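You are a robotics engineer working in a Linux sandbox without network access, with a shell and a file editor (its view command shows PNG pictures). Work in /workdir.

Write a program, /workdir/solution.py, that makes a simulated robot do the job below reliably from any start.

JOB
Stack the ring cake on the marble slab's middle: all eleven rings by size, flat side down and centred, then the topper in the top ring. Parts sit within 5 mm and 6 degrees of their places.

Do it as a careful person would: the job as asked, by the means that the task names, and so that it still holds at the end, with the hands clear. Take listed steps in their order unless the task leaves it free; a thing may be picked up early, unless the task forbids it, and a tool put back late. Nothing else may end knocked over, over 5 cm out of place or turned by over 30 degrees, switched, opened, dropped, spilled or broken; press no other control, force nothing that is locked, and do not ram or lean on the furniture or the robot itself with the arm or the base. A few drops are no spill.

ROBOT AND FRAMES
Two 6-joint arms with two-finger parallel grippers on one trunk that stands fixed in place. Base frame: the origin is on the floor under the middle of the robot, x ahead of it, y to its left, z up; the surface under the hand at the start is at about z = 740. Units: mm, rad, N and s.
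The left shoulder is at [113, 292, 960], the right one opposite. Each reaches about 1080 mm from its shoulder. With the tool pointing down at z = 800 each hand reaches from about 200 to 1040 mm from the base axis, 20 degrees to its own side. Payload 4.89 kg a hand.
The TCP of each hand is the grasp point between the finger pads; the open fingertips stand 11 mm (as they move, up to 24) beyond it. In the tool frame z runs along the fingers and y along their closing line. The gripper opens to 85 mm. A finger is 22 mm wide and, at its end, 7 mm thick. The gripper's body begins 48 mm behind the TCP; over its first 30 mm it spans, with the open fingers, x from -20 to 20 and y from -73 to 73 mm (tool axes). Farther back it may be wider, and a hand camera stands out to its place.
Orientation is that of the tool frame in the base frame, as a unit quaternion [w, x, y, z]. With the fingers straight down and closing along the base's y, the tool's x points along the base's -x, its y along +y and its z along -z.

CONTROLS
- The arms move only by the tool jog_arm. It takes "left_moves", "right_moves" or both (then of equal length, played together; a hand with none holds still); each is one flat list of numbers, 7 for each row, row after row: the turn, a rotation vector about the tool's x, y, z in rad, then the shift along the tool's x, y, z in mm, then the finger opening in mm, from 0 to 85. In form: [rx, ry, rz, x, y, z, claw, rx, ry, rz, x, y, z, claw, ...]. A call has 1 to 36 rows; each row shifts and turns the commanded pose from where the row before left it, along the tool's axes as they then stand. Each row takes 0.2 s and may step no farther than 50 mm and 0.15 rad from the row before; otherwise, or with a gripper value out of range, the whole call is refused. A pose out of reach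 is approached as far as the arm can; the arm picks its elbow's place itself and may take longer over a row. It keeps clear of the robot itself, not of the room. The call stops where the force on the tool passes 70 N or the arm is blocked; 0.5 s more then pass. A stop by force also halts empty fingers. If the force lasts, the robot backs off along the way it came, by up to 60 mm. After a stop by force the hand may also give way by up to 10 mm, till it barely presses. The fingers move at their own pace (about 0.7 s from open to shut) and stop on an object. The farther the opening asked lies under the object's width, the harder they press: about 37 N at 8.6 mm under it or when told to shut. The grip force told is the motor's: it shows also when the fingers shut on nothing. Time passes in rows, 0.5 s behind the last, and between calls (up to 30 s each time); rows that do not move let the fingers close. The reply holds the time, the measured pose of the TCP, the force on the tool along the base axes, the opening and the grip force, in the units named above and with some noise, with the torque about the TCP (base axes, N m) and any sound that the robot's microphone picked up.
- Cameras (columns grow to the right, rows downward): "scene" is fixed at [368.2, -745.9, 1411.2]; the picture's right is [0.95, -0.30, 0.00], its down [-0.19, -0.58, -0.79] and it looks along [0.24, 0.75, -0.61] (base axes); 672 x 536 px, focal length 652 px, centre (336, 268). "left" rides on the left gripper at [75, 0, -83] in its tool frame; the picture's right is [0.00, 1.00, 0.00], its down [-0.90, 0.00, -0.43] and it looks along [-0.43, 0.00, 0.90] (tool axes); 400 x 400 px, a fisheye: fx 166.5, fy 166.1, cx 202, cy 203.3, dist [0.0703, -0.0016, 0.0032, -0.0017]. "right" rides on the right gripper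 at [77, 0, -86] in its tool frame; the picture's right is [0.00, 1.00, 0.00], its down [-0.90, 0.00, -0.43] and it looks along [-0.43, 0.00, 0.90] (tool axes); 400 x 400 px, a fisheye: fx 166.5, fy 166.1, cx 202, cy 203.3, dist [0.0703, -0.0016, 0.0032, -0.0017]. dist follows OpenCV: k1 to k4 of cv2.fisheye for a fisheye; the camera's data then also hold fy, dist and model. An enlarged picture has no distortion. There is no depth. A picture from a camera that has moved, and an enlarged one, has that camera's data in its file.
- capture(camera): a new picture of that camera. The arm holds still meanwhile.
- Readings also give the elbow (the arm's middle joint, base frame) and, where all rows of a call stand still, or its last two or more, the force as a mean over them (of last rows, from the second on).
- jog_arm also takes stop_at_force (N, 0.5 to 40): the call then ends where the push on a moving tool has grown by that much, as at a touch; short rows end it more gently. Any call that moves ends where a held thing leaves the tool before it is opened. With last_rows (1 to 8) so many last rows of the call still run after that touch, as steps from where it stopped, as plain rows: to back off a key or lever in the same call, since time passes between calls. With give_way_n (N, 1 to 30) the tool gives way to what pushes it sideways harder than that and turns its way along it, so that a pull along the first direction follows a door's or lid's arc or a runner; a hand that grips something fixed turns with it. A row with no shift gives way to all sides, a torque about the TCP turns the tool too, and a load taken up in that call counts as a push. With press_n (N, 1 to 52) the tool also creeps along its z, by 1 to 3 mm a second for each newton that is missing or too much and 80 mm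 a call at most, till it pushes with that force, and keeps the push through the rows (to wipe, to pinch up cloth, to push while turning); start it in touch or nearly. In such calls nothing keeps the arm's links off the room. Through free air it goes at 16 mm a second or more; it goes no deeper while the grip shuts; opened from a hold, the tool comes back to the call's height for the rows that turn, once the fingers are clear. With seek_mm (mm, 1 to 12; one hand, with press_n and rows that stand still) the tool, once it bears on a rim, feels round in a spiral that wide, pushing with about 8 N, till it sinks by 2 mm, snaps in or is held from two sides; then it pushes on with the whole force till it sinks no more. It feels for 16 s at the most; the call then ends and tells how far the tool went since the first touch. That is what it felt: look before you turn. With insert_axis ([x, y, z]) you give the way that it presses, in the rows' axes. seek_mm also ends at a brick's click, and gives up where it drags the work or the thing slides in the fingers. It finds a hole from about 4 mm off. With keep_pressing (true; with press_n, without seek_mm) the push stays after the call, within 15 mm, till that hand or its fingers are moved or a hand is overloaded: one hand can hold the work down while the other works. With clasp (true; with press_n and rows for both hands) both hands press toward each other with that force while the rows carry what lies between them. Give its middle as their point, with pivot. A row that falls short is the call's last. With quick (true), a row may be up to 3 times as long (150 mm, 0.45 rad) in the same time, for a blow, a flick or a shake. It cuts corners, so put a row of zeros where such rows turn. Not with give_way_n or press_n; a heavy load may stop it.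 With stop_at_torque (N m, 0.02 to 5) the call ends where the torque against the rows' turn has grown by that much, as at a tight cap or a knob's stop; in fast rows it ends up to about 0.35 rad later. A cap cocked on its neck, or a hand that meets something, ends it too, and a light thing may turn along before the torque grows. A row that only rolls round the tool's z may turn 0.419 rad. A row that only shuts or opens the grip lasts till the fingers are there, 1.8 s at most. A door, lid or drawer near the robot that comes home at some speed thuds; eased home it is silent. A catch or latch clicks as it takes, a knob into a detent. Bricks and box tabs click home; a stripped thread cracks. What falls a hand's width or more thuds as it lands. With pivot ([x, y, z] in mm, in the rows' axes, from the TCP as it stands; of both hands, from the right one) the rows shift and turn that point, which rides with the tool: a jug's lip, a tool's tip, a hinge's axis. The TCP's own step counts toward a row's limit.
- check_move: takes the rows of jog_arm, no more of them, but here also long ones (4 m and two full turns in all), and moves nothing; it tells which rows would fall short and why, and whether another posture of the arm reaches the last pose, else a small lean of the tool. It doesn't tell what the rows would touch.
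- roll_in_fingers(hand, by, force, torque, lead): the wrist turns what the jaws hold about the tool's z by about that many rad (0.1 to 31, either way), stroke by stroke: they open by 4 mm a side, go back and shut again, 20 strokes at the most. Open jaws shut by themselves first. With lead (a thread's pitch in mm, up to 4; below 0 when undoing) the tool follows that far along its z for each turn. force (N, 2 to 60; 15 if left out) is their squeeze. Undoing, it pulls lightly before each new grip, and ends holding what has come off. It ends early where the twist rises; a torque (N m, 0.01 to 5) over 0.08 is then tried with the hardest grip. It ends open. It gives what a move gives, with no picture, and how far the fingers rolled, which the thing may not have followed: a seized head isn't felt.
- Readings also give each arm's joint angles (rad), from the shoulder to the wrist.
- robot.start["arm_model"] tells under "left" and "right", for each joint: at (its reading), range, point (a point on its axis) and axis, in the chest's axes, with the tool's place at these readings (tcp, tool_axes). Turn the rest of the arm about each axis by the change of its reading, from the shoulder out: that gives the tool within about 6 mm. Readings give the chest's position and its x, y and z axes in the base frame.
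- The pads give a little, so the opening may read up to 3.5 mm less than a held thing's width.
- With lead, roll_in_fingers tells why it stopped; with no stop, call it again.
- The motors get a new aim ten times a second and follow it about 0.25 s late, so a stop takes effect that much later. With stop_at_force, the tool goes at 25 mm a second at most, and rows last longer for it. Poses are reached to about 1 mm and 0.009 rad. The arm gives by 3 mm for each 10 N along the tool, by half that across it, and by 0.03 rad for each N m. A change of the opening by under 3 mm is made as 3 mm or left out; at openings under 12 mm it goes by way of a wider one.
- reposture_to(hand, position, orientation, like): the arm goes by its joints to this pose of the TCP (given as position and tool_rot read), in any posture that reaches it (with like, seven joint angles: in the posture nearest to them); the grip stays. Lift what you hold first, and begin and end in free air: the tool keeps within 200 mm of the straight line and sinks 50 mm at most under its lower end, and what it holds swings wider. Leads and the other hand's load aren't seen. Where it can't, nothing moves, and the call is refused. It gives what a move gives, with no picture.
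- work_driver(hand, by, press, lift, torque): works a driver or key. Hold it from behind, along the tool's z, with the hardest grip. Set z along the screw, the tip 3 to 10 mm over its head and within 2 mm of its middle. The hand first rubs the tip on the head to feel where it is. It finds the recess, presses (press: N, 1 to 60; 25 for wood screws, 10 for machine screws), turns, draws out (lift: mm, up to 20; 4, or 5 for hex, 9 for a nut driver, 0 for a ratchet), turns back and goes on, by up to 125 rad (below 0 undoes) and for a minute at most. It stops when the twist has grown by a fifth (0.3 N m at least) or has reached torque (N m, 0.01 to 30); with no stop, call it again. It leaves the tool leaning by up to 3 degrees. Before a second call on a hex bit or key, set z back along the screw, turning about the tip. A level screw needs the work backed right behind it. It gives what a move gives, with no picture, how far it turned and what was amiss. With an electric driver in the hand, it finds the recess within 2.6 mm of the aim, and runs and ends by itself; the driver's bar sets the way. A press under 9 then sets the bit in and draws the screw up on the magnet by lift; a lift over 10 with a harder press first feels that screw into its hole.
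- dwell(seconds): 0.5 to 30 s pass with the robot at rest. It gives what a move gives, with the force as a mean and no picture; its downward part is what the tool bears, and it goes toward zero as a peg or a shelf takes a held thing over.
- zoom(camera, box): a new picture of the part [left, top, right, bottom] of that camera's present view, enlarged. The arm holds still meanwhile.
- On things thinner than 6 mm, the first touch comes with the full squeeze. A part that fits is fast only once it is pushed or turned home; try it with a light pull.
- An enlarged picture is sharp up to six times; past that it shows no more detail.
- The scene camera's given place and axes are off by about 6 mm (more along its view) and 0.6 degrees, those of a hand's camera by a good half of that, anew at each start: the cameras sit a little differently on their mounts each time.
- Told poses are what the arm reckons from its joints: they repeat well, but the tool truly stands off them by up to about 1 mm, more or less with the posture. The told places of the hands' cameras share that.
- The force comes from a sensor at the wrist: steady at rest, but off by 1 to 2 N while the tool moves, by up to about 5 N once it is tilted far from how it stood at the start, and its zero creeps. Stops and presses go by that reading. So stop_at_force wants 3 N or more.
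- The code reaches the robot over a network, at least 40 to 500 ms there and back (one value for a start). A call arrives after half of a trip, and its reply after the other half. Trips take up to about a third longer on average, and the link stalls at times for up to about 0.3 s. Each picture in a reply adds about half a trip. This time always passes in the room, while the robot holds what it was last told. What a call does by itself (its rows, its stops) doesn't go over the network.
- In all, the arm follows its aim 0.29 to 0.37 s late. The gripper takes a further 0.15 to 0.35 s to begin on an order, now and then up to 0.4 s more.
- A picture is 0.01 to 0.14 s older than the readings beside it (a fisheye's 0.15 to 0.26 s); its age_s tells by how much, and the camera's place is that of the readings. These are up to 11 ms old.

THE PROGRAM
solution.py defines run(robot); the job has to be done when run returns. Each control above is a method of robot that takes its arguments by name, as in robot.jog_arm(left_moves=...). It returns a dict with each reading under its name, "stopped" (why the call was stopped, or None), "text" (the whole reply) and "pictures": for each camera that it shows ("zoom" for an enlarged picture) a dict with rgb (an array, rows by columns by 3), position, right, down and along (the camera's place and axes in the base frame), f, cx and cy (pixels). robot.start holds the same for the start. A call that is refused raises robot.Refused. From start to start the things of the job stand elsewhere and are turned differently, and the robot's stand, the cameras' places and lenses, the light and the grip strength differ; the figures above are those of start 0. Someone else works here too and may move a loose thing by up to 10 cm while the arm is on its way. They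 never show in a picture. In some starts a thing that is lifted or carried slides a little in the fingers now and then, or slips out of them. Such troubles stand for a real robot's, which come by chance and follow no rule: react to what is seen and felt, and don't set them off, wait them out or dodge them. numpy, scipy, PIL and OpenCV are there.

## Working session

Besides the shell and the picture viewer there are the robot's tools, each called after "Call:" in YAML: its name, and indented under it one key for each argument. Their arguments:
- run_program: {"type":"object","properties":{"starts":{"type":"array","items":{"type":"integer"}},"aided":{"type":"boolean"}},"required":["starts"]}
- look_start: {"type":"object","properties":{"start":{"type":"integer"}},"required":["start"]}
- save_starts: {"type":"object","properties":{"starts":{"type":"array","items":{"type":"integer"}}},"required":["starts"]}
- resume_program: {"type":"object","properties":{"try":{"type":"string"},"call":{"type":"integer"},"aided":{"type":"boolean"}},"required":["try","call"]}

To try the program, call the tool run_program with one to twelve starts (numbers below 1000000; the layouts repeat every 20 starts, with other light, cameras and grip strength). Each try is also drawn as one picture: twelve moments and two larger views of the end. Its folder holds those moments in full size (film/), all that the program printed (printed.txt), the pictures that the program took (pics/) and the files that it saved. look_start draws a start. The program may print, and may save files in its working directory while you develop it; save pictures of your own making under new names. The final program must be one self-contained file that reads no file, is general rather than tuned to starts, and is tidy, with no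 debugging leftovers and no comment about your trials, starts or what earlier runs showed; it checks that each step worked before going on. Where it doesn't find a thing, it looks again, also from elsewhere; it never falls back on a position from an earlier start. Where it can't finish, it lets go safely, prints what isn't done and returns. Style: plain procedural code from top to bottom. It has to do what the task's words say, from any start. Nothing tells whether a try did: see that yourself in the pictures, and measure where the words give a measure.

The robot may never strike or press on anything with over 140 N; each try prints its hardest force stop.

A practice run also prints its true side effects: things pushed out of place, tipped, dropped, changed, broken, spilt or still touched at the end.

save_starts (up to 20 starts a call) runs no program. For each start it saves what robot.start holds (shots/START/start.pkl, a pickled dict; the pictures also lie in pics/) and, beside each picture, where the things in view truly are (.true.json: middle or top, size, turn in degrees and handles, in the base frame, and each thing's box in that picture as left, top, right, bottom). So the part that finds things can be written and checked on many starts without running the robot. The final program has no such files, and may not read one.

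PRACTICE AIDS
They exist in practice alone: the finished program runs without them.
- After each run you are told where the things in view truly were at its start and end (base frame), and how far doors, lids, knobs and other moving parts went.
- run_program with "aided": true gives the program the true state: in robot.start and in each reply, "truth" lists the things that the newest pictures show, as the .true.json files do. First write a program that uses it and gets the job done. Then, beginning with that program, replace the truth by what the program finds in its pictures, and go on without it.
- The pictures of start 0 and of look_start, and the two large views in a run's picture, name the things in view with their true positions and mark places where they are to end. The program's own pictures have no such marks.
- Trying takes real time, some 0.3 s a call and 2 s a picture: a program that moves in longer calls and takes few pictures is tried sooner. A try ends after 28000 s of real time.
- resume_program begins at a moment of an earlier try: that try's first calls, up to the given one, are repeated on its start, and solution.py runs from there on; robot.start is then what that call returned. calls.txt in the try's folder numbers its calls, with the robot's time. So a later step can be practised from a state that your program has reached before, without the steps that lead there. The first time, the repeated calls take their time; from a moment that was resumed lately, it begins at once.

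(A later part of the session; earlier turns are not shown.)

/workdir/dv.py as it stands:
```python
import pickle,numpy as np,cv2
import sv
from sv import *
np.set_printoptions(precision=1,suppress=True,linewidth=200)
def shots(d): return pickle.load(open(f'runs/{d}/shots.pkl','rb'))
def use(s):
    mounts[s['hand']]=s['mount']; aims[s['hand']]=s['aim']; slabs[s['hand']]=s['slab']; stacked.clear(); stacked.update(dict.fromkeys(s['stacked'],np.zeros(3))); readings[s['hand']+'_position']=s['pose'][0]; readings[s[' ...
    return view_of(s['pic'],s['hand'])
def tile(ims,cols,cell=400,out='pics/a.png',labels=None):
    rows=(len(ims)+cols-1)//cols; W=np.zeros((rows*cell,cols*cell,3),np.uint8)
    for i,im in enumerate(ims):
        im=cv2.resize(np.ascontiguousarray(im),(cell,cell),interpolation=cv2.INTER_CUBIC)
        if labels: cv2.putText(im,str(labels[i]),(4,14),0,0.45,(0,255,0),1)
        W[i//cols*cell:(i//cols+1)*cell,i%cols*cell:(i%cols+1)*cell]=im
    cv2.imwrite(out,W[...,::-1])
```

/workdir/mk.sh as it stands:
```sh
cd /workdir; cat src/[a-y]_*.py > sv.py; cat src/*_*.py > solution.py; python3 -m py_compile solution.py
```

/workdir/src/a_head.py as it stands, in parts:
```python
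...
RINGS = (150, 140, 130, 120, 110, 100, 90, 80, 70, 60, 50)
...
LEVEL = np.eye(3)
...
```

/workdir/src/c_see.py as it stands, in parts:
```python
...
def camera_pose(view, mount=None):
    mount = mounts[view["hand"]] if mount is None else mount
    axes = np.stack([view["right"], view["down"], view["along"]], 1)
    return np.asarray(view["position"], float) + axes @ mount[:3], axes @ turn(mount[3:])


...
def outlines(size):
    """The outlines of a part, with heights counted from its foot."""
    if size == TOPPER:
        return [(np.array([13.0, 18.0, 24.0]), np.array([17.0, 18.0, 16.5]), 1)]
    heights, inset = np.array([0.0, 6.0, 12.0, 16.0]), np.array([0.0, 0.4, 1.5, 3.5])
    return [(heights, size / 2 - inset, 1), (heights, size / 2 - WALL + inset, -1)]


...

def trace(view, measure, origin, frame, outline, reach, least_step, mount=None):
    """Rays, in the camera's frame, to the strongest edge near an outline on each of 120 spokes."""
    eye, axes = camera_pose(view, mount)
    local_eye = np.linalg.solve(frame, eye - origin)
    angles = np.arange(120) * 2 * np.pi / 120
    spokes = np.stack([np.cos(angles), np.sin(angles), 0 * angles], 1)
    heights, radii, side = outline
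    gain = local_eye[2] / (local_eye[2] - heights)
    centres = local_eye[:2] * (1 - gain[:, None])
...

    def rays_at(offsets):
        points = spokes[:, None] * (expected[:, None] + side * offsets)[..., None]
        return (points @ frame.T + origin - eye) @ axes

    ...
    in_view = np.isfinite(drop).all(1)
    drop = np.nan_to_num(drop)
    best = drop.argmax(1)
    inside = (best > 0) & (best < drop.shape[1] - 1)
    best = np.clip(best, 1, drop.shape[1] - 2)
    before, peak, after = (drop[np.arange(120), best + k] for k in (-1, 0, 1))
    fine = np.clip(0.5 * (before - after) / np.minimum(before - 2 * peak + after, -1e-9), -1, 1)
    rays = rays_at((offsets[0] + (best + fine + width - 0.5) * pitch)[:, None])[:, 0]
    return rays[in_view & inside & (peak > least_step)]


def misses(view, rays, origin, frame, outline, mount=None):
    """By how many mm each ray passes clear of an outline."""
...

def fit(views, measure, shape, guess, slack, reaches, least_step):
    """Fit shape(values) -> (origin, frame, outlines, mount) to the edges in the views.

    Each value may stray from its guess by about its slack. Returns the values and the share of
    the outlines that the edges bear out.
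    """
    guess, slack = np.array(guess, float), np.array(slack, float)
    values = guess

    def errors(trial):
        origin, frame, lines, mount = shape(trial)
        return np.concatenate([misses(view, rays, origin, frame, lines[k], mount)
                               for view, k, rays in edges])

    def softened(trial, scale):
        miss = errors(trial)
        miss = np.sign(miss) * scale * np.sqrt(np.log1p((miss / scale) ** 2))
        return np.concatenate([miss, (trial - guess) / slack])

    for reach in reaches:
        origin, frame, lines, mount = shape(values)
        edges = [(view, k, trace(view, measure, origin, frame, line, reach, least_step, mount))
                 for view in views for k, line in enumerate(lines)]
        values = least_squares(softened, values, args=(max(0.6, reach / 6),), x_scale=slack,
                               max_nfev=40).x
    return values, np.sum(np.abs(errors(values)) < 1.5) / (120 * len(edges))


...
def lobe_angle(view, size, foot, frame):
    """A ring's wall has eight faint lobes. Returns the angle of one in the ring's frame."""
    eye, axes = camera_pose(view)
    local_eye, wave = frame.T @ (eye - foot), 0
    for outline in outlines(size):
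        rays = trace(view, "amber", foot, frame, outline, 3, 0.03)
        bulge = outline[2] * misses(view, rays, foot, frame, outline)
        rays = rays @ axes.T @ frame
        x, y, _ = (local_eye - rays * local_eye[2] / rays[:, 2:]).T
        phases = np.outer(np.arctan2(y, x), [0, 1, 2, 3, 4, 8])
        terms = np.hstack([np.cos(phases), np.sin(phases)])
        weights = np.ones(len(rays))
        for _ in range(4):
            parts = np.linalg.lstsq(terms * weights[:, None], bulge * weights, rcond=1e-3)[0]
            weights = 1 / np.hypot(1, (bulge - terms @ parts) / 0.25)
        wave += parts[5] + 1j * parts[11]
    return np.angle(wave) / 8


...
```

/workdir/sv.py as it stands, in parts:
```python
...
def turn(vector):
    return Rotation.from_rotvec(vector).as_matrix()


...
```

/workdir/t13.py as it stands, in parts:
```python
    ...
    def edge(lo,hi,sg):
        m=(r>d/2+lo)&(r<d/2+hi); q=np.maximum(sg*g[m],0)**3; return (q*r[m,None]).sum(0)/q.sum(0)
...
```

```bash
cd /workdir; for s in 2 6; do cut -c1-150 runs/036_start$s/log.txt | grep -v "view_stack\|slab check" | head -52; done
```

```text
  find_slab 0.87 593.50 -28.20
right calib [-2.1 -0.   2. ] [-7.3  0.5  0.3] share 1.00 err [-1.2 -1. ]
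  find_slab 0.89 598.40 -26.80
left calib [-1.9  1.6  1. ] [2.1 0.4 0.2] share 1.00 err [0.7 1.1]
== 150
  inspect 150 left [741.6 318.4 745. ] tilt 2.4 wider 1.0 share 0.99 err [-0.5 -0.9  1. ] tt 0
  last pinch dir -23 ph -0 [-0.   0.9  0. ] wider 1.2 share 0.54 err [-0.4  0.3]
  floor True -0.03
  lifted None w13.6 F7.5
  held true [-0.4 66.8 18.5] tilt 0 size [150.0, 150.0, 16.0] expected [-0.  66.5 24.5]
  droop [('0.08 -0.02 -0.6 0.88 -0.5', '0.57'), ('0.08 -0.02 -0.6 0.88 -0.5', '0.58')]
  over None w13.9 F7.1 true [-0.  66.5 19.5] tilt 3 size [150.0, 150.0, 16.0] off [1. 1.] z [783.0, 809.0] tilt 3
  droop [('0.08 -0.03 0.1 0.88 -0.8', '0.62'), ('0.09 -0.03 0.0 0.89 -0.8', '0.62')]
  down None [0. 0. 0.] [-0.2, -0.2, 2.0] w13.9 F7.7
  flat [ 1.3 -0.4  0. ]
  seat [ 1.5 -0.7  2.2] tilt 1.5 share 1.00 off [1. 0.] z [758.0, 774.0] tilt 0
== 140
  inspect 140 right [ 746.3 -371.7  744.6] tilt 2.3 wider 0.4 share 0.95 err [-1.8 -0.4  0.6] tt 0
  last pinch dir 39 ph -1 [-0.8  0.6  0. ] wider -2.3 share 0.69 err [-2.5 -0.1]
  floor True -0.31
  lifted None w13.9 F7.1
  held true [ -0.4 -61.1  17.6] tilt 1 size [140.0, 140.0, 16.0] expected [  0.  -61.4  24.5]
  droop [('-0.04 0.02 -1.4 0.87 0.1', '0.57'), ('-0.05 0.06 -0.9 0.87 -0.0', '0.50')]
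  over None w13.9 F7.8 true [  0.  -60.   23.2] tilt 3 size [140.0, 140.0, 16.0] off [0. 0.] z [795.0, 821.0] tilt 3
  droop [('-0.14 0.00 -1.0 0.87 -0.9', '0.45'), ('-0.12 0.09 1.5 0.80 0.0', '0.38')]
  down None [0. 0. 0.] [0.6, -0.2, 0.2] w13.9 F8.2
  flat [-0.3 -1.1  0. ]
  seat [-0.2 -0.6 -3.9] tilt 5.4 share 1.00 off [ 0. -1.] z [774.0, 790.0] tilt 0
  last pinch dir 131 ph 2 [-2.4  0.6 -0. ] wider -3.8 share 0.52 err [-4.  -0.4]
  floor False 0.50
  lifted None w13.9 F8.1
  held true [ -0.8 -61.8  12.5] tilt 0 size [140.0, 140.0, 16.0] expected [ -0.  -61.4  24.6]
  droop [('0.21 0.02 3.6 0.70 1.5', '0.34'), ('-0.12 0.11 2.6 0.81 1.2', '0.35')]
  PUT BACK
  down None [0. 0. 0.] [0.0, -0.2, 1.7] w13.9 F8.3
  flat [-1.4 -1.  -0. ]
  seat [-1.2 -0.4 -7.2] tilt 7.7 share 0.90 off [-2.  0.] z [774.0, 790.0] tilt 0
  last pinch dir 104 ph -2 [ 0.5 -1.7  0. ] wider -1.1 share 0.37 err [-0.2 -3.5]
  floor False 0.50
  lifted None w13.9 F8.1
  held true [ -0.8 -61.3   9. ] tilt 0 size [140.0, 140.0, 16.0] expected [ -0.  -61.4  24.6]
  droop [('-0.08 -0.01 -1.5 0.93 0.2', '0.26'), ('-0.32 0.17 0.2 1.01 0.7', '0.37')]
  PUT BACK
  down stopped in row 7 (right hand): the force on the tool changed by as much as was asked; the commanded pose now lies on the row's line, as far alo
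  flat [-5.6  2.5  0. ]
  seat [-5.4  2.9 -6.2] tilt 6.5 share 0.95 off [-5.  3.] z [774.0, 790.0] tilt 0
  last pinch dir 81 ph 0 [-0.  -0.8  0. ] wider -2.3 share 0.47 err [-1.7 -2. ]
  floor False 0.50
  lifted None w13.6 F9.4
  held true [ -1.4 -62.3  10.3] tilt 1 size [140.0, 140.0, 16.0] expected [ -0.  -61.4  24.6]
  droop [('-0.05 -0.01 -1.7 0.90 0.9', '0.35'), ('-0.22 0.17 1.5 0.90 1.2', '0.33')]
  over None w13.6 F9.2 true [ -0.3 -61.9  10.4] tilt 4 size [140.0, 140.0, 16.0] off [-1. -1.] z [808.0, 833.0] tilt 4
  find_slab 0.75 755.50 -26.50
right calib [ 2.  -6.2  3.1] [-2.1  2.5  1.2] share 1.00 err [ 0.4 -0.5]
  find_slab 0.90 745.40 -21.90
left calib [-1.   2.8 -0.4] [-0.  -1.2 -0.6] share 1.00 err [-0.2  0.9]
== 150
  inspect 150 right [ 742.8 -241.3  782.5] tilt 39.6 wider -2.4 share 0.28 err [-103.  -585.3   36.7] tt 0
  inspect 150 left [844.7 339.  746. ] tilt 3.1 wider -0.0 share 0.99 err [-0.5 -0.4  2. ] tt 0
  last pinch dir -26 ph -2 [0.6 1.3 0. ] wider 0.2 share 0.52 err [0.3 1.3]
  floor False 0.50
  lifted stopped in row 11 (left hand): the held thing left the tool; the commanded pose is now the measured one w11.5 F0.0
  inspect 150 left [846.6 336.6 744. ] tilt 2.5 wider 1.0 share 0.99 err [-0.6 -0.7  0. ] tt 0
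  last pinch dir -49 ph -2 [1.  2.5 0. ] wider 1.3 share 0.52 err [0.6 2.1]
  floor True 2.15
  lifted None w13.7 F7.5
  held true [-0.2 66.5 20.7] tilt 1 size [150.0, 150.0, 16.0] expected [-0.  66.5 24.5]
  droop [('0.06 0.02 -1.1 0.81 -1.4', '0.61'), ('0.07 0.02 -1.1 0.82 -1.5', '0.62')]
  over None w13.7 F7.8 true [ 0.4 66.  20.5] tilt 2 size [150.0, 150.0, 16.0] off [0. 0.] z [782.0, 807.0] tilt 2
  droop [('0.03 0.04 0.5 0.79 -1.3', '0.59'), ('0.04 0.03 0.5 0.79 -1.3', '0.59')]
  down None [0. 0. 0.] [-1.1, -0.3, 2.5] w13.7 F7.2
  flat [ 0.3 -0.6 -0. ]
  seat [ 0.7 -1.2  1. ] tilt 1.6 share 1.00 off [0. 0.] z [758.0, 774.0] tilt 0
== 140
  inspect 140 right [ 847.3 -371.9  746.2] tilt 2.8 wider -0.8 share 0.93 err [-0.9 -0.6  2.2] tt 0
  last pinch dir 175 ph 0 [-0.5 -1.7  0. ] wider -2.4 share 0.67 err [-1.2 -2.7]
  floor True 1.20
  lifted None w13.7 F7.2
  held true [ -0.2 -61.2  20.7] tilt 0 size [140.0, 140.0, 16.0] expected [  0.  -61.4  24.5]
  droop [('-0.01 -0.01 2.5 0.76 0.4', '0.57'), ('-0.01 -0.01 2.5 0.76 0.4', '0.57')]
  over None w13.7 F7.5 true [ -0.5 -61.2  21.3] tilt 2 size [140.0, 140.0, 16.0] off [0. 0.] z [798.0, 822.0] tilt 2
  droop [('-0.04 -0.05 1.9 0.80 -1.1', '0.49'), ('-0.00 0.03 5.3 0.73 0.7', '0.38')]
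  down None [0. 0. 0.] [-0.5, 0.1, -0.1] w13.7 F8.2
  flat [-1.1 -0.2 -0. ]
  seat [-1.4  0.5 -4.2] tilt 6.3 share 1.00 off [0. 0.] z [774.0, 790.0] tilt 0
  last pinch dir 85 ph -0 [-1.   1.2  0. ] wider 0.9 share 0.40 err [-2.  1.]
  floor False 0.50
  lifted None w13.2 F8.6
  held true [ -0.3 -48.8  11.9] tilt 1 size [140.0, 140.0, 16.0] expected [  0.  -61.4  24.6]
  droop [('-0.11 0.02 -4.1 0.95 -0.1', '0.40'), ('-0.22 0.19 0.9 0.88 1.2', '0.28')]
  over None w13.2 F7.2 true [ -1.2 -47.2  11.7] tilt 3 size [140.0, 140.0, 16.0] off [ 3. 14.] z [806.0, 832.0] tilt 3
  droop [('-0.02 0.02 -3.7 0.86 0.2', '0.40'), ('-0.23 0.14 -3.4 0.88 -0.6', '0.30')]
  down None [0. 0. 0.] [-0.2, 0.5, -0.8] w13.2 F8.2
  flat [ 1.8  6.8 -0. ]
  seat [ 0.9  6.3 -8.6] tilt 8.8 share 0.91 off [3. 7.] z [774.0, 790.0] tilt 0
  last pinch dir 17 ph 1 [-3.4  1.4 -0. ] wider -4.7 share 0.38 err [-4.9  0.3]
  floor True 4.64
  flat [ 1.8  6.7 -0. ]
  seat [ 0.9  6.3 -7.4] tilt 9.0 share 0.92 off [3. 7.] z [774.0, 790.0] tilt 0
  last pinch dir -2 ph 4 [ 0.8 -0.9  0. ] wider -0.6 share 0.52 err [-1.1 -2.3]
  floor False 0.50
  lifted None w13.2 F6.6
  held true [ 0.1 39.3 17.8] tilt 6 size [140.0, 140.0, 16.0] expected [-0.  61.4 24.6]
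  droop [('0.20 -0.05 -0.3 0.87 -0.7', '0.43'), ('0.17 0.03 2.1 0.79 0.3', '0.38')]
```

```bash
cd /workdir; cat >> dv.py <<'E'
def project(v, P):
    eye, ax = camera_pose(v); c = (np.asarray(P, float) - eye) @ ax
    return ray_px(v, c)
def ray_px(v, c):
    x, y, z = c.T
    if v.get('dist') is not None:
        r = np.hypot(x, y) + 1e-9; a = np.arctan2(r, z); s = a * np.polyval([*v['dist'][::-1], 1], a ** 2) / r
    else: s = 1 / z
    return np.stack([v['cx'] - .5 + v['f'] * s * x, v['cy'] - .5 + (v.get('fy') or v['f']) * s * y], 1)
def big(v, k=1): return cv2.resize(np.ascontiguousarray(v['rgb']), None, fx=k, fy=k, interpolation=cv2.INTER_CUBIC)
def dots(im, px, col, k=1, r=1):
    for p in px: cv2.circle(im, tuple(int(round(c * 16)) for c in (p + .5) * k - .5), r * 16, col, -1, cv2.LINE_AA, 4)
def circ(foot, frame, r, h, n=60):
    a = np.arange(n) * 2 * np.pi / n
    return foot + np.stack([r * np.cos(a), r * np.sin(a), h + 0 * a], 1) @ frame.T
def tfoot(s, d):
    t = s['truth'][d]; return np.array([*t['centre'][:2], t['foot_top_z'][0]], float)
E
cat > t18.py <<'E'
from dv import *
S=shots('036_start2')
print([(i,s['tag'][-12:]) for i,s in enumerate(S)][10:26], S[10]['pic']['rgb'].shape)
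ims=[]
for i,d,meas in ((11,150,'warm'),(18,140,'warm'),(22,140,'amber'),(23,140,'amber')):
    s=S[i]; v=use(s); im=big(v); f=tfoot(s,d)
    for line in outlines(d):
        rays=trace(v,meas,f,LEVEL,line,6,0.03); dots(im,ray_px(v,rays),(0,0,255))
    for r,h in ((d/2-16,0),(d/2-16+3.5,16)): dots(im,project(v,circ(f,LEVEL,r,h)),(0,255,0))
    ims.append(im)
tile(ims,2,720)
E
python3 t18.py
```

```text
[(10, 'k_at/inspect'), (11, 'k_at/inspect'), (12, 'last'), (13, 'held'), (14, 'over'), (15, 't/view_stack'), (16, 'inspect_seat'), (17, 'k_at/inspect'), (18, 'k_at/inspect'), (19, 'last'), (20, 'held'), (21, 'over'), (22, 't/view_stack'), (23, 'inspect_seat'), (24, 'last'), (25, 'held')] (400, 400, 3)
```

View /workdir/pics/a.png

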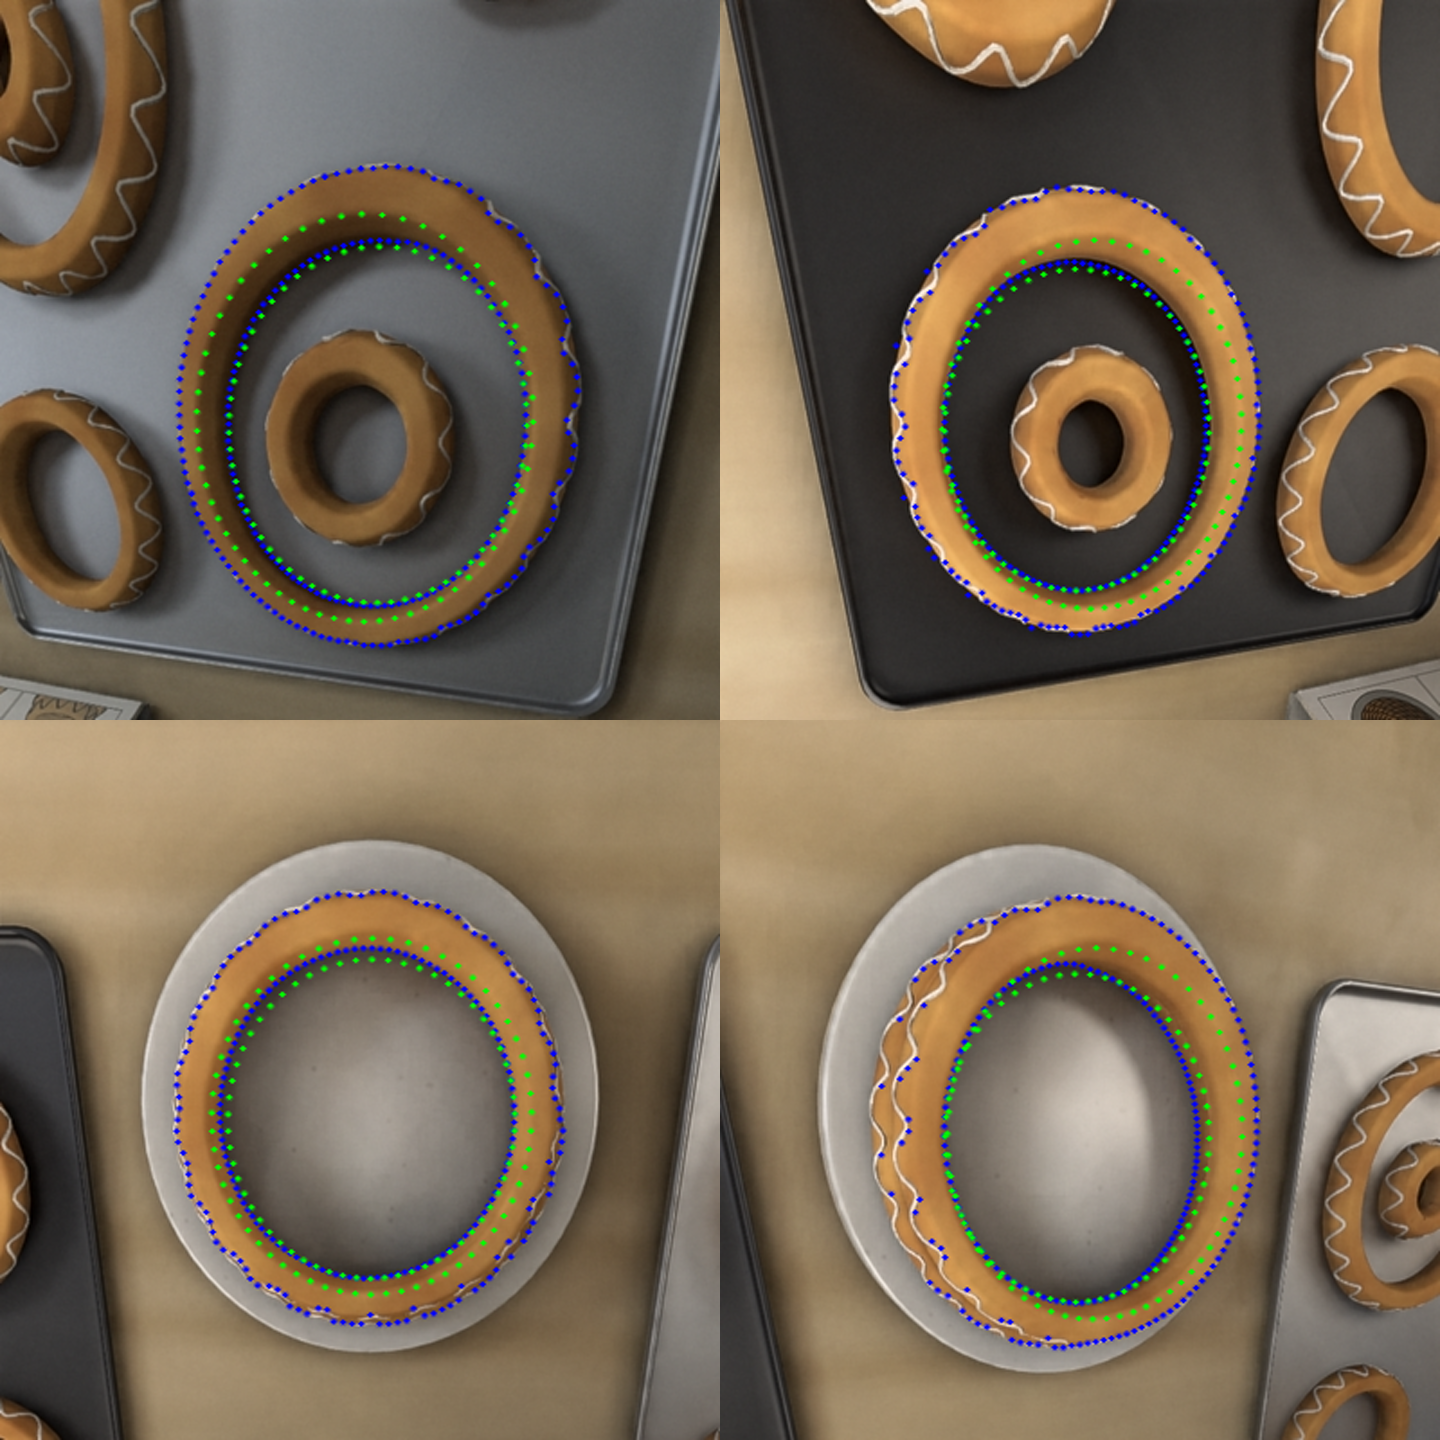

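```bash
cd /workdir; cat > t19.py <<'E'
from dv import *
import sys
res={}
for run in ['036_start2','036_start5','036_start6']:
  S=shots(run)
  for i,s in enumerate(S):
    if not (s['tag'].endswith('/inspect') or s['tag']=='last'): continue
    v=use(s); eye,ax=camera_pose(v)
    for d in RINGS:
      if d not in s['truth']: continue
      t=s['truth'][d]; f=tfoot(s,d)
      if t['tilt']>0 or abs(f[2]-744)>1 or np.linalg.norm(f[:2]-eye[:2])>260 or s['tag']=='last': continue
      for meas in ('warm','amber'):
       for line in outlines(d):
        rays=trace(v,meas,f,LEVEL,line,4,0.03)
        if len(rays)<30: continue
        m=misses(v,rays,f,LEVEL,line); R=rays@ax.T
        P=eye+R*((f[2]+8-eye[2])/R[:,2:]); u=(P-f)[:,:2]; u/=np.linalg.norm(u,axis=1)[:,None]
        slope=line[2]*(R[:,:2]*u).sum(1)/-R[:,2]   # >0: ray runs away from the material
        res.setdefault((meas,line[2],'grey' if f[1]>0 else 'black'),[]).append(np.c_[slope,m])
E_=np.arange(-0.9,0.91,0.15)
print(' '*22,' '.join('%9.2f'%e for e in E_[:-1]+.075))
for k,v in sorted(res.items()):
    v=np.concatenate(v); o=[]
    for a,b in zip(E_[:-1],E_[1:]):
        m=v[(v[:,0]>a)&(v[:,0]<=b),1]
        o.append('%5.1f/%3.1f'%(np.median(m),np.subtract(*np.percentile(m,[84,16]))/2) if len(m)>20 else ' '*9)
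    print('%-22s'%(k,),' '.join(o))
E
python3 t19.py
```

```text
                           -0.83     -0.68     -0.53     -0.37     -0.22     -0.07      0.08      0.23      0.38      0.53      0.68      0.83
('amber', -1, 'black')  -1.3/1.0  -0.8/0.8  -0.9/0.8  -1.3/1.0  -1.4/1.0  -1.0/1.0  -0.6/0.8  -0.5/0.6  -1.0/0.6  -1.1/0.8  -1.0/0.9  -1.5/0.5
('amber', -1, 'grey')   -1.9/0.9  -1.5/0.5  -1.6/0.5  -1.8/0.6  -1.6/0.5  -1.3/0.4  -0.6/0.6  -0.7/0.6  -0.5/0.5  -0.9/0.6  -1.1/0.6  -1.6/0.8
('amber', 1, 'black')    0.1/0.6  -0.4/1.6  -0.8/1.5  -1.1/1.4  -0.8/1.2  -0.8/1.6  -0.3/1.3   0.0/1.1   0.0/1.0  -0.2/0.7  -0.5/0.9  -0.9/0.8
('amber', 1, 'grey')    -0.8/0.9  -1.2/1.1  -1.2/1.2  -1.3/1.0  -1.0/0.8  -0.4/1.5  -0.3/1.3  -0.1/0.9  -0.2/0.6  -0.2/0.6  -0.8/0.7  -0.5/0.4
('warm', -1, 'black')    0.8/1.7   1.2/1.1   0.7/0.8   0.4/0.9  -0.1/1.3   0.3/1.1   0.5/0.9   0.6/0.9  -0.1/1.0  -0.4/1.1  -0.1/1.3  -0.8/0.6
('warm', -1, 'grey')    -0.8/0.7  -0.6/0.8  -1.0/0.8  -0.9/0.8  -1.1/0.5  -0.5/0.6   0.0/0.7  -0.0/0.8   0.0/0.5  -0.5/0.7  -0.8/0.9  -1.4/1.1
('warm', 1, 'black')     2.0/1.3   1.0/2.5   0.5/2.3  -0.5/2.0  -0.8/1.8  -0.8/1.7  -0.3/1.5   0.4/1.5   0.2/1.3   0.4/1.0   0.6/1.3  -0.3/1.1
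('warm', 1, 'grey')     -0.2/1.1  -0.6/1.8  -0.8/1.6  -1.2/1.4  -1.1/1.5  -0.6/1.5  -0.2/1.1   0.1/0.9   0.1/0.6  -0.0/0.7  -0.9/0.8  -0.3/0.7
```

```bash
cd /workdir; python3 - <<'E'
p='src/c_see.py'; s=open(p).read()
a=s.index('def trace'); b=s.index('    def rays_at')
s=s[:a]+'''def trace(view, measure, origin, frame, outline, reach, least_step, mount=None, shoulder=False):
    """Rays, in the camera's frame, to the strongest edge near an outline on each of 120 spokes.

    With shoulder, only spokes on which the upper part of the face makes the edge are used.
    Also returns how many spokes were used.
    """
    eye, axes = camera_pose(view, mount)
    local_eye = np.linalg.solve(frame, eye - origin)
    angles = np.arange(120) * 2 * np.pi / 120
    spokes = np.stack([np.cos(angles), np.sin(angles), 0 * angles], 1)
    heights, radii, side = outline
    gain = local_eye[2] / (local_eye[2] - heights)
    centres = local_eye[:2] * (1 - gain[:, None])
    along = spokes[:, :2] @ centres.T
    cuts = along + np.sqrt(np.maximum(along ** 2 - (centres ** 2).sum(1) + (radii * gain) ** 2, 0))
    expected = side * np.max(side * cuts, 1)
    used = np.argmax(side * cuts, 1) >= shoulder

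'''+s[b:]
s=s.replace("    return rays[in_view & inside & (peak > least_step)]","    return rays[used & in_view & inside & (peak > least_step)], used.sum()")
s=s.replace("def fit(views, measure, shape, guess, slack, reaches, least_step):","def fit(views, measure, shape, guess, slack, reaches, least_step, shoulder=False):")
s=s.replace("for view, k, rays in edges])","for view, k, rays, _ in edges])")
s=s.replace("""        edges = [(view, k, trace(view, measure, origin, frame, line, reach, least_step, mount))
""","""        edges = [(view, k, *trace(view, measure, origin, frame, line, reach, least_step, mount, shoulder))
""")
s=s.replace("/ (120 * len(edges))","/ max(sum(edge[3] for edge in edges), 1)")
s=s.replace('''        rays = trace(view, "amber", foot, frame, outline, 3, 0.03)''','''        rays, _ = trace(view, "amber", foot, frame, outline, 3, 0.03)''')
open(p,'w').write(s)
E
sh mk.sh; cat > t20.py <<'E'
from dv import *
def pose(views,size,foot,frame,meas,reaches=(6,3,2),bl=1.0,sh=True):
    def shape(v):
        lines=[(h,r+side*v[5],side) for h,r,side in outlines(size)]
        return foot+v[:3],turn([*v[3:5],0])@frame,lines,None
    v,share=fit(views,meas,shape,np.zeros(6),[30,30,20,.2,.2,bl],reaches,0.04,sh)
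    return v,share
for run in ['036_start2','036_start5','036_start6']:
  S=shots(run)
  for i,s in enumerate(S):
    if s['tag'].endswith('inspect_seat') or (s['tag'].endswith('/inspect') and abs(s['aim'][1][2,2])<0.95):
      vs=[use(S[i-1]),use(s)]; d=RINGS[len(s['stacked'])]
      if d not in s['truth']: continue
      t=s['truth'][d]; f=tfoot(s,d)
      if np.linalg.norm(f[:2]-camera_pose(vs[0])[0][:2])>30: continue
      o=''
      for meas in('warm','amber'):
        v,sh=pose(vs,d,f,LEVEL,meas); o+=' | %s %s b%.1f %.2f'%(v[:3],np.degrees(v[3:5]),v[5],sh)
      print(run[-2:],i,s['tag'][-4:],d,'tt',t['tilt'],o)
E
python3 t20.py | head -50
```

```text
t2 11 pect 150 tt 0  | [-0.3  0.  -0.6] [ 0.4 -0. ] b0.3 1.00 | [-0.4 -0.1 -0.8] [-0.1 -0.1] b0.2 1.00
t2 16 seat 150 tt 0  | [ 1.   0.9 -0.5] [0.9 1.2] b-0.2 1.00 | [ 1.   0.9 -0.3] [0.8 1. ] b-0.2 0.99
t2 18 pect 140 tt 0  | [-1.8 -0.6  1.4] [-1.2 -1.4] b-0.2 0.94 | [-1.4 -1.2 -0.2] [-0.2 -0.3] b0.2 0.99
t2 23 seat 140 tt 0  | [-1.7 -1.7  0.1] [-0.2 -0.5] b-0.0 0.89 | [-1.7 -2.   0.5] [-0.7 -0.4] b-0.1 0.89
t2 27 seat 140 tt 0  | [-1.4 -1.6 -0.6] [ 0.3 -0.6] b0.0 0.92 | [-1.4 -1.8 -0.8] [ 0.2 -0.6] b0.1 0.95
t2 31 seat 140 tt 0  | [-1.2 -3.7  0.1] [-0.1 -0.2] b1.8 0.91 | [-1.2 -3.9 -0.5] [-0.   0.3] b1.9 0.93
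t2 36 seat 140 tt 0  | [-1.6 -1.4 -0.3] [ 0.1 -0.1] b0.0 0.90 | [-1.6 -1.6 -0.5] [-0.   0.1] b0.0 0.97
t2 40 seat 140 tt 0  | [-1.6 -1.8 -0.6] [0.1 0.2] b0.0 0.89 | [-1.6 -2.  -0.7] [-0.   0.2] b0.1 0.96
t2 44 seat 140 tt 0  | [-1.2 -1.7 -1. ] [ 0.6 -0.1] b0.2 0.92 | [-1.1 -1.9 -1.1] [ 0.3 -0. ] b0.2 0.97
t2 48 seat 140 tt 0  | [-1.7 -1.5 -1.2] [0.6 0.1] b0.2 0.91 | [-1.6 -1.7 -1.2] [0.3 0.3] b0.1 0.97
t2 52 seat 140 tt 0  | [-2.2 -1.7 -0.6] [0.3 0. ] b0.1 0.92 | [-2.1 -1.8 -0.8] [0.2 0.3] b0.1 0.97
t2 56 seat 140 tt 0  | [-2.  -1.8 -0.9] [0.3 0.1] b0.1 0.91 | [-1.9 -1.8 -1.1] [0.2 0.3] b0.1 0.94
t2 60 seat 140 tt 0  | [-2.  -1.7 -1. ] [ 0.6 -0.1] b0.1 0.93 | [-1.9 -1.9 -1.2] [0.4 0.3] b0.1 0.97
t2 64 seat 140 tt 0  | [-1.6 -1.5 -1.3] [0.9 0. ] b0.2 0.93 | [-1.5 -1.7 -1.5] [0.6 0.3] b0.2 0.97
t2 68 seat 140 tt 0  | [-1.4 -1.7 -0.8] [ 0.5 -0.3] b0.1 0.92 | [-1.4 -1.9 -1.1] [0.3 0.1] b0.1 0.97
t2 72 seat 140 tt 0  | [-1.4 -1.6 -0.6] [ 0.5 -0.3] b0.2 0.86 | [-1.3 -1.9 -0.5] [ 0.2 -0.1] b0.3 0.81
t2 77 seat 140 tt 0  | [-1.  -1.8  3.6] [0.  4.3] b-0.8 0.79 | [-1.2 -1.8  0.3] [-0.5  0.3] b-0.1 0.92
t2 82 seat 140 tt 0  | [-1.1 -1.6  0.4] [-1.  -0.3] b-0.1 0.77 | [-1.  -1.7 -0. ] [-0.4  0.2] b-0.0 0.94
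t5 11 pect 150 tt 0  | [-0.8 -0.1  0.2] [ 0.4 -1.2] b0.2 1.00 | [-1.  -0.1 -0.1] [ 0.4 -0.5] b-0.0 1.00
t5 16 seat 150 tt 0  | [-1.  -0.2 -1.4] [0.3 1.1] b-0.1 0.99 | [-1.1  0.  -1.6] [-0.2  1.4] b-0.2 0.99
t5 18 pect 140 tt 0  | [0.4 0.3 1.3] [-1.9 -2.5] b-0.4 0.88 | [ 0.9 -0.2 -0.1] [-0.6 -0.6] b0.0 1.00
t5 23 seat 140 tt 0  | [-1.1 -1.2 -3.1] [ 0.4 -4.3] b2.3 0.79 | [-1.5 -1.2 -2.4] [ 0.8 -4.6] b2.2 0.81
t5 32 seat 130 tt 0  | [ 1.9  0.8 -2.5] [-0.6  2.2] b2.1 0.78 | [-2.9  1.  -0.9] [ 0.1 -5.7] b1.0 0.65
t5 36 seat 130 tt 0  | [ 4.8 -1.4 -4.8] [1.3 8.8] b2.5 0.75 | [-0.5  0.   3.8] [4.  0.6] b-2.1 0.80
t5 38 seat 130 tt 0  | [-5.3  2.7 -6.7] [ -9.7 -17.7] b2.9 0.49 | [-1.6  1.3  4.1] [2.8 5.1] b0.4 0.72
t5 40 pect 130 tt 0  | [-1.4 -0.4  0.8] [-0.4 -7.4] b-0.8 0.67 | [-0.6 -1.   0.8] [ 3.  -0.5] b-1.2 0.86
t5 45 seat 130 tt 0  | [ 2.4 -3.2 -3. ] [3.3 1.6] b-1.1 0.66 | [ 1.9 -0.8  3.9] [6.4 2.3] b-3.4 0.89
t5 49 seat 130 tt 0  | [-1.3  1.2  3.9] [5.1 3.2] b0.7 0.65 | [-1.7  1.8  5.3] [4.5 5.5] b0.4 0.67
t5 52 seat 130 tt 0  | [-0.6  1.  -5.2] [2.9 6.3] b3.6 0.73 | [-1.2  1.4 -4.1] [2.3 6.8] b3.5 0.69
t5 55 seat 130 tt 0  | [-1.  -0.2 -9.3] [4.  0.3] b4.5 0.75 | [-3.4 -0.  -5.9] [ 5.6 -4.8] b2.8 0.73
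t5 59 seat 130 tt 0  | [ 1.5 -0.9 -1. ] [6.8 0.8] b-2.2 0.76 | [ 1.1 -0.9 -0.9] [6.3 0.4] b-2.4 0.84
t5 61 pect 130 tt 0  | [ 1.   1.4 -0.2] [  1.1 -10.4] b-1.8 0.55 | [ 0.9  2.5 -0.3] [ -0.7 -11.8] b-1.2 0.62
t5 64 pect 130 tt 0  | [1.  1.3 0.2] [ 0.  -9.8] b-2.1 0.55 | [ 1.9  1.3 -4.6] [-7.1 -2.4] b-1.5 0.69
t5 67 seat 130 tt 0  | [2.1 1.  2.5] [-8.9  9.6] b-2.2 0.45 | [2.1 1.2 3.8] [-9.  10.1] b-2.7 0.63
t5 69 pect 130 tt 0  | [0.3 1.1 1.5] [  3.5 -11.3] b-1.9 0.56 | [2.6 1.6 0.3] [-9.  7.] b-2.7 0.70
t5 72 pect 130 tt 0  | [ 2.8 -2.2  2.4] [8.4 4.7] b-4.0 0.72 | [2.5 1.8 0.1] [-9.6  6.6] b-2.6 0.70
t5 77 pect 130 tt 0  | [ 1.  -2.7 -4.1] [6.  1.1] b-1.8 0.81 | [ 0.8 -2.2 -2.8] [6.  1.1] b-2.2 0.91
t5 82 pect 130 tt 0  | [ 3.6  0.9 -1.8] [-4.9  8.9] b-1.8 0.48 | [ 3.2  1.4 -0.2] [-8.7  7.4] b-2.3 0.69
t5 85 pect 130 tt 0  | [ 3.7 -2.1  2.6] [8.6 6.1] b-4.1 0.71 | [3.3 2.1 0.7] [-10.    7.9] b-2.6 0.67
t5 95 pect 130 tt 0  | [ 3.   1.2 -1.1] [-5.8  8.3] b-2.0 0.49 | [2.5 1.7 0.5] [-9.   6.3] b-2.5 0.69
t5 98 pect 130 tt 0  | [ 3.3 -1.8  3.4] [8.9 5.5] b-4.2 0.71 | [2.9 2.5 0.3] [-10.1   7.7] b-2.4 0.66
t5 100 pect 130 tt 0  | [ 3.3 -1.9  3. ] [9.1 5.4] b-4.2 0.71 | [ 2.9  2.4 -0.2] [-9.6  8. ] b-2.2 0.67
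t5 105 pect 130 tt 0  | [ 3.4  0.4 -5.2] [1.6 8.5] b-0.8 0.49 | [ 2.5  0.9 -0.3] [-7.5  4.6] b-2.6 0.71
t5 108 pect 130 tt 0  | [ 3.2 -1.4  0.8] [7.  4.9] b-3.4 0.73 | [ 2.9 -1.1 -1.9] [3.4 3.7] b-2.9 0.80
t5 110 pect 130 tt 0  | [ 3.2 -1.5  2.6] [8.4 5.7] b-3.9 0.72 | [ 2.9  2.6 -0.5] [-10.    7.5] b-2.2 0.67
t5 114 pect 130 tt 0  | [ 3.6 -2.1 -2.6] [7.3 6.4] b-2.6 0.73 | [0.1 2.  1.1] [  2.1 -12.8] b-1.3 0.56
t5 116 pect 130 tt 0  | [0.7 1.2 1.9] [  2.8 -11.8] b-1.8 0.56 | [0.4 1.6 1.4] [  3.1 -12.8] b-1.3 0.58
t5 122 pect 130 tt 0  | [ 3.6 -1.7  1.8] [7.5 7. ] b-3.9 0.72 | [3.1 2.3 1.6] [-12.3   7.8] b-3.1 0.67
t5 124 pect 130 tt 0  | [ 2.7 -2.4  4.3] [11.2  3.2] b-4.6 0.72 | [ 2.6  2.  -0.4] [-8.5  6.4] b-2.1 0.67
t5 129 pect 130 tt 0  | [ 3.1  0.8 -3.1] [-0.6  7.2] b-1.3 0.46 | [ 2.6  1.2 -0.6] [-6.9  5.5] b-2.3 0.67
```

```bash
cd /workdir; cut -c1-130 runs/036_start5/log.txt | grep -v "view_stack\|slab check\|droop" | sed -n 5,44p; cat > t21.py <<'E'
from dv import *
import sys
S=shots(sys.argv[1]); idx=[int(a) for a in sys.argv[2:]]
tile([S[i]['pic']['rgb'] for i in idx],min(4,len(idx)),380,labels=[(i,S[i]['tag'][-14:]) for i in idx])
E
python3 t21.py 036_start5 17 20 21 22 23 31 32 36
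```

```text
== 150
  inspect 150 left [745.4 324.4 744.3] tilt 2.3 wider 1.1 share 0.98 err [-0.6 -0.9  0.3] tt 0
  last pinch dir 156 ph -2 [ 0.9 -0.2  0. ] wider -0.2 share 0.68 err [ 0.3 -0.8]
  floor True -0.58
  lifted None w13.5 F7.6
  held true [  0.2 -65.   17.3] tilt 1 size [150.0, 150.0, 16.0] expected [ -0.  -66.5  24.5]
  over None w13.5 F6.6 true [ -0.  -67.4  18.5] tilt 3 size [150.0, 150.0, 16.0] off [0. 0.] z [783.0, 811.0] tilt 3
  down None [0. 0. 0.] [-0.1, -0.1, 1.2] w13.5 F7.6
  flat [-0.8 -0.3  0. ]
  seat [-0.6 -0.4  0.6] tilt 1.4 share 1.00 off [0. 0.] z [758.0, 774.0] tilt 0
== 140
  inspect 140 right [ 743.6 -375.2  745.2] tilt 2.5 wider -0.6 share 0.92 err [0.4 0.  1.2] tt 0
  last pinch dir 39 ph 1 [-1.7  2.1  0. ] wider -3.7 share 0.65 err [-1.1  1.9]
  floor True -0.77
  lifted None w13.5 F7.6
  held true [  0.8 -61.3  18.7] tilt 1 size [140.0, 140.0, 16.0] expected [  0.  -61.4  24.5]
  over None w13.5 F7.0 true [  0.7 -61.4  17.3] tilt 3 size [140.0, 140.0, 16.0] off [1. 1.] z [800.0, 827.0] tilt 3
  down None [0. 0. 0.] [-0.2, 0.3, 0.2] w13.5 F6.8
  flat [ 2.   0.9 -0. ]
  seat [2.1 1.1 0.4] tilt 1.8 share 0.81 off [2. 1.] z [774.0, 790.0] tilt 0
== 130
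  inspect 130 right [ 748.9 -363.3  768. ] tilt 5.2 wider -1.2 share 0.02 err [ 127.1 -557.6   24. ] tt 0
  inspect 130 left [621.  195.1 743.7] tilt 0.6 wider 1.1 share 0.55 err [-1.   0.1 -0.3] tt 0
  last pinch dir -11 ph -1 [-0.5 -0.5  0. ] wider 1.9 share 0.71 err [-0.6  0.6]
  floor True 0.29
  lifted None w13.5 F6.3
  held true [ 0.  56.2 18.1] tilt 1 size [130.0, 130.0, 16.0] expected [ 0.  56.4 24.5]
  over None w13.5 F5.9 true [-0.7 56.6 19.1] tilt 2 size [130.0, 130.0, 16.0] off [0. 1.] z [819.0, 838.0] tilt 2
  down None [0. 0. 0.] [0.6, -0.2, -0.1] w13.5 F5.6
  flat [ 2.   0.2 -0. ]
  seat [ 2.6  0.4 -8.9] tilt 8.8 share 0.80 off [0. 1.] z [790.0, 806.0] tilt 0
  last pinch dir -76 ph 2 [ 1.9 -0.4  0. ] wider 2.7 share 0.37 err [ 4.  -0.8]
  floor True 0.79
  lifted None w13.5 F6.0
  held true [ 0.7 49.8  9. ] tilt 1 size [130.0, 130.0, 16.0] expected [ 0.  56.4 25.3]
  PUT BACK
  down stopped in row 8 (left hand): the force on the tool changed by as much as was asked; the commanded pose now lies on the row
  flat [ 8.  -5.6 -0. ]
  seat [11.4 -9.  -2.8] tilt 2.9 share 0.82 off [ 9. -7.] z [790.0, 806.0] tilt 0
  nudged None [0.5, -0.1, -0.3]
```

View /workdir/pics/a.png

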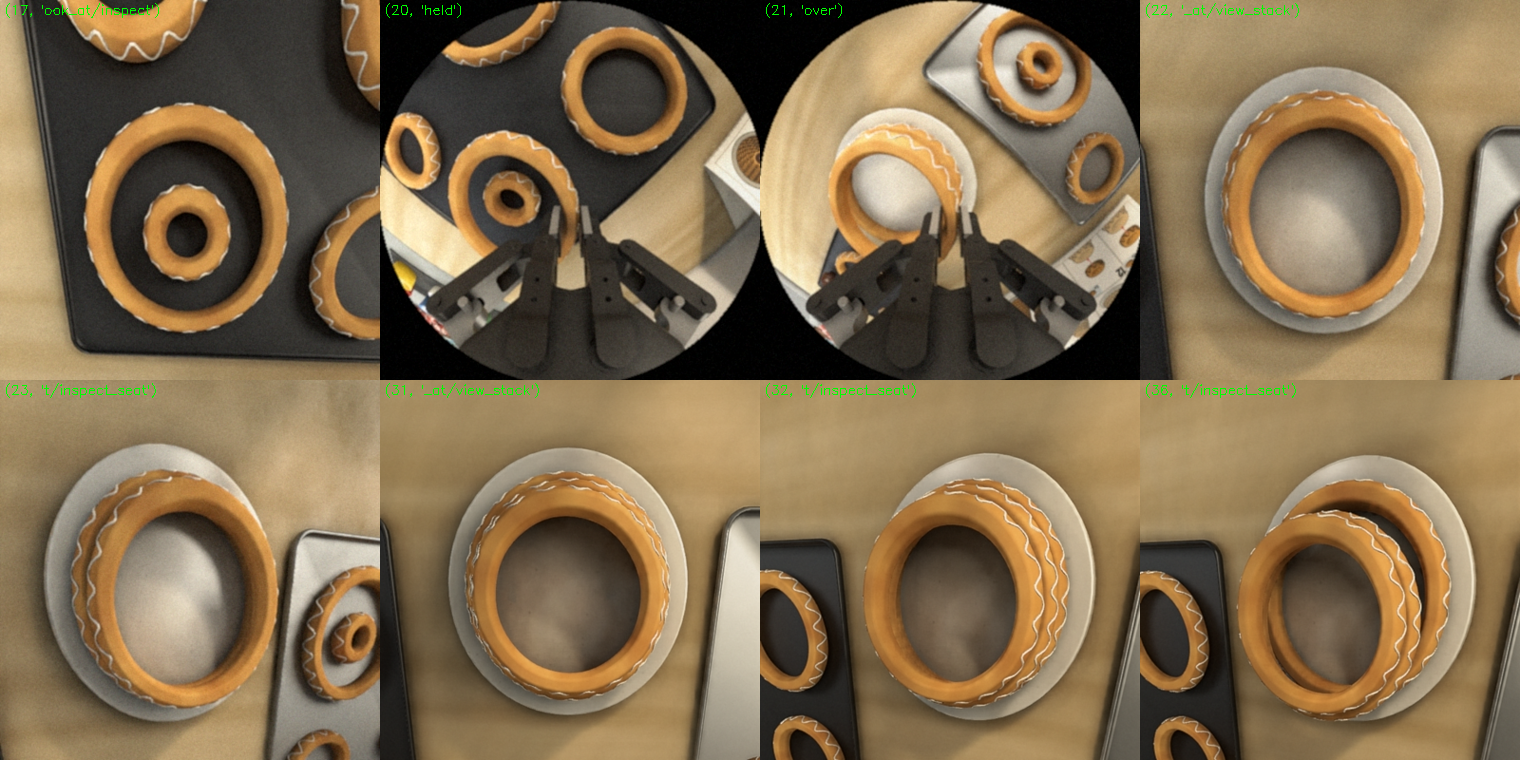

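```bash
cd /workdir; cat > t22.py <<'E'
from dv import *
def strain(view,size,f):
    def shape(v):
        h,r,s=outlines(size)[1]
        return np.array([v[0],v[1],f[2]]),np.array([[v[2]+v[3],v[4],0],[v[4],v[2]-v[3],0],[0,0,1]]),[(h,r+1,s)],None
    v,sh=fit([view],'amber',shape,[*f[:2],1,0,0],[30,30,.2,.2,.2],(9,6,3,2),0.04)
    return 'scale %.3f oval %.1f%% at %.0f sh %.2f'%(v[2],200*np.hypot(*v[3:5]),np.degrees(np.arctan2(-v[4],-v[3]))/2,sh)
if __name__=='__main__':
  for run in ['036_start2','036_start5','036_start6']:
    S=shots(run); n=0
    for i,s in enumerate(S):
      d=RINGS[len(s['stacked'])]
      if (s['tag'].endswith('view_stack') or s['tag'].endswith('/inspect') and abs(s['aim'][1][2,2])>0.99) and d in s['truth'] and n<14:
        v=use(s); f=tfoot(s,d)
        if np.linalg.norm(f[:2]-camera_pose(v)[0][:2])>30: continue
        print(run[-2:],i,s['tag'][-5:],d,strain(v,d,f)); n+=1
E
python3 t22.py; cat runs/036_start5/printed.txt | tail -5; ls runs/036_start5
```

```text
t2 10 spect 150 scale 1.013 oval 0.8% at 86 sh 1.00
t2 15 stack 150 scale 1.002 oval 1.0% at -36 sh 1.00
t2 17 spect 140 scale 1.012 oval 0.8% at -66 sh 1.00
t2 22 stack 140 scale 1.006 oval 0.6% at -73 sh 1.00
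t2 26 stack 140 scale 0.994 oval 3.0% at -46 sh 1.00
t2 30 stack 140 scale 1.005 oval 1.0% at -67 sh 1.00
t2 35 stack 140 scale 0.988 oval 3.6% at -15 sh 1.00
t2 39 stack 140 scale 0.983 oval 3.8% at 22 sh 1.00
t2 43 stack 140 scale 0.986 oval 4.5% at 85 sh 1.00
t2 47 stack 140 scale 0.982 oval 4.8% at -88 sh 1.00
t2 51 stack 140 scale 0.989 oval 3.2% at 33 sh 1.00
t2 55 stack 140 scale 1.006 oval 0.7% at 90 sh 1.00
t2 59 stack 140 scale 0.988 oval 3.9% at 74 sh 1.00
t2 63 stack 140 scale 0.985 oval 4.4% at 74 sh 1.00
t5 10 spect 150 scale 1.012 oval 0.7% at -42 sh 1.00
t5 15 stack 150 scale 1.001 oval 1.6% at -34 sh 1.00
t5 17 spect 140 scale 1.007 oval 0.9% at -66 sh 1.00
t5 22 stack 140 scale 0.999 oval 0.4% at 13 sh 1.00
t5 31 stack 130 scale 0.988 oval 3.4% at -16 sh 1.00
t5 35 stack 130 scale 0.930 oval 10.3% at -36 sh 0.90
t5 37 stack 130 scale 1.015 oval 3.9% at 13 sh 0.83
t5 39 spect 130 scale 1.028 oval 5.5% at 8 sh 0.75
t5 44 stack 130 scale 0.935 oval 1.5% at 9 sh 0.93
t5 48 stack 130 scale 0.938 oval 6.9% at -82 sh 0.94
t5 51 stack 130 scale 0.951 oval 6.5% at -77 sh 0.99
t5 54 stack 130 scale 0.954 oval 6.1% at -76 sh 1.00
t5 58 stack 130 scale 0.956 oval 3.2% at 80 sh 0.93
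t5 60 spect 130 scale 0.955 oval 3.4% at 71 sh 0.86
t6 12 spect 150 scale 1.011 oval 1.0% at 76 sh 1.00
t6 15 spect 150 scale 1.008 oval 0.7% at 75 sh 1.00
t6 22 spect 140 scale 1.010 oval 0.7% at -89 sh 1.00
t6 27 stack 140 scale 0.998 oval 0.8% at -17 sh 1.00
t6 32 stack 140 scale 0.967 oval 4.3% at 49 sh 1.00
t6 35 stack 140 scale 0.968 oval 4.1% at 48 sh 1.00
t6 39 stack 140 scale 0.971 oval 2.8% at -3 sh 1.00
t6 43 stack 140 scale 0.961 oval 4.2% at -6 sh 1.00
t6 46 stack 140 scale 0.962 oval 4.2% at -6 sh 1.00
t6 51 stack 140 scale 0.990 oval 1.1% at 85 sh 1.00
t6 55 stack 140 scale 0.958 oval 6.6% at -65 sh 1.00
t6 58 stack 140 scale 0.958 oval 6.5% at -65 sh 1.00
t6 61 stack 140 scale 0.959 oval 6.5% at -65 sh 1.00
t6 63 stack 140 scale 0.949 oval 7.7% at -62 sh 1.00
calls.txt
film
film.png
log.txt
pics
printed.txt
shots.pkl
solution.py
```

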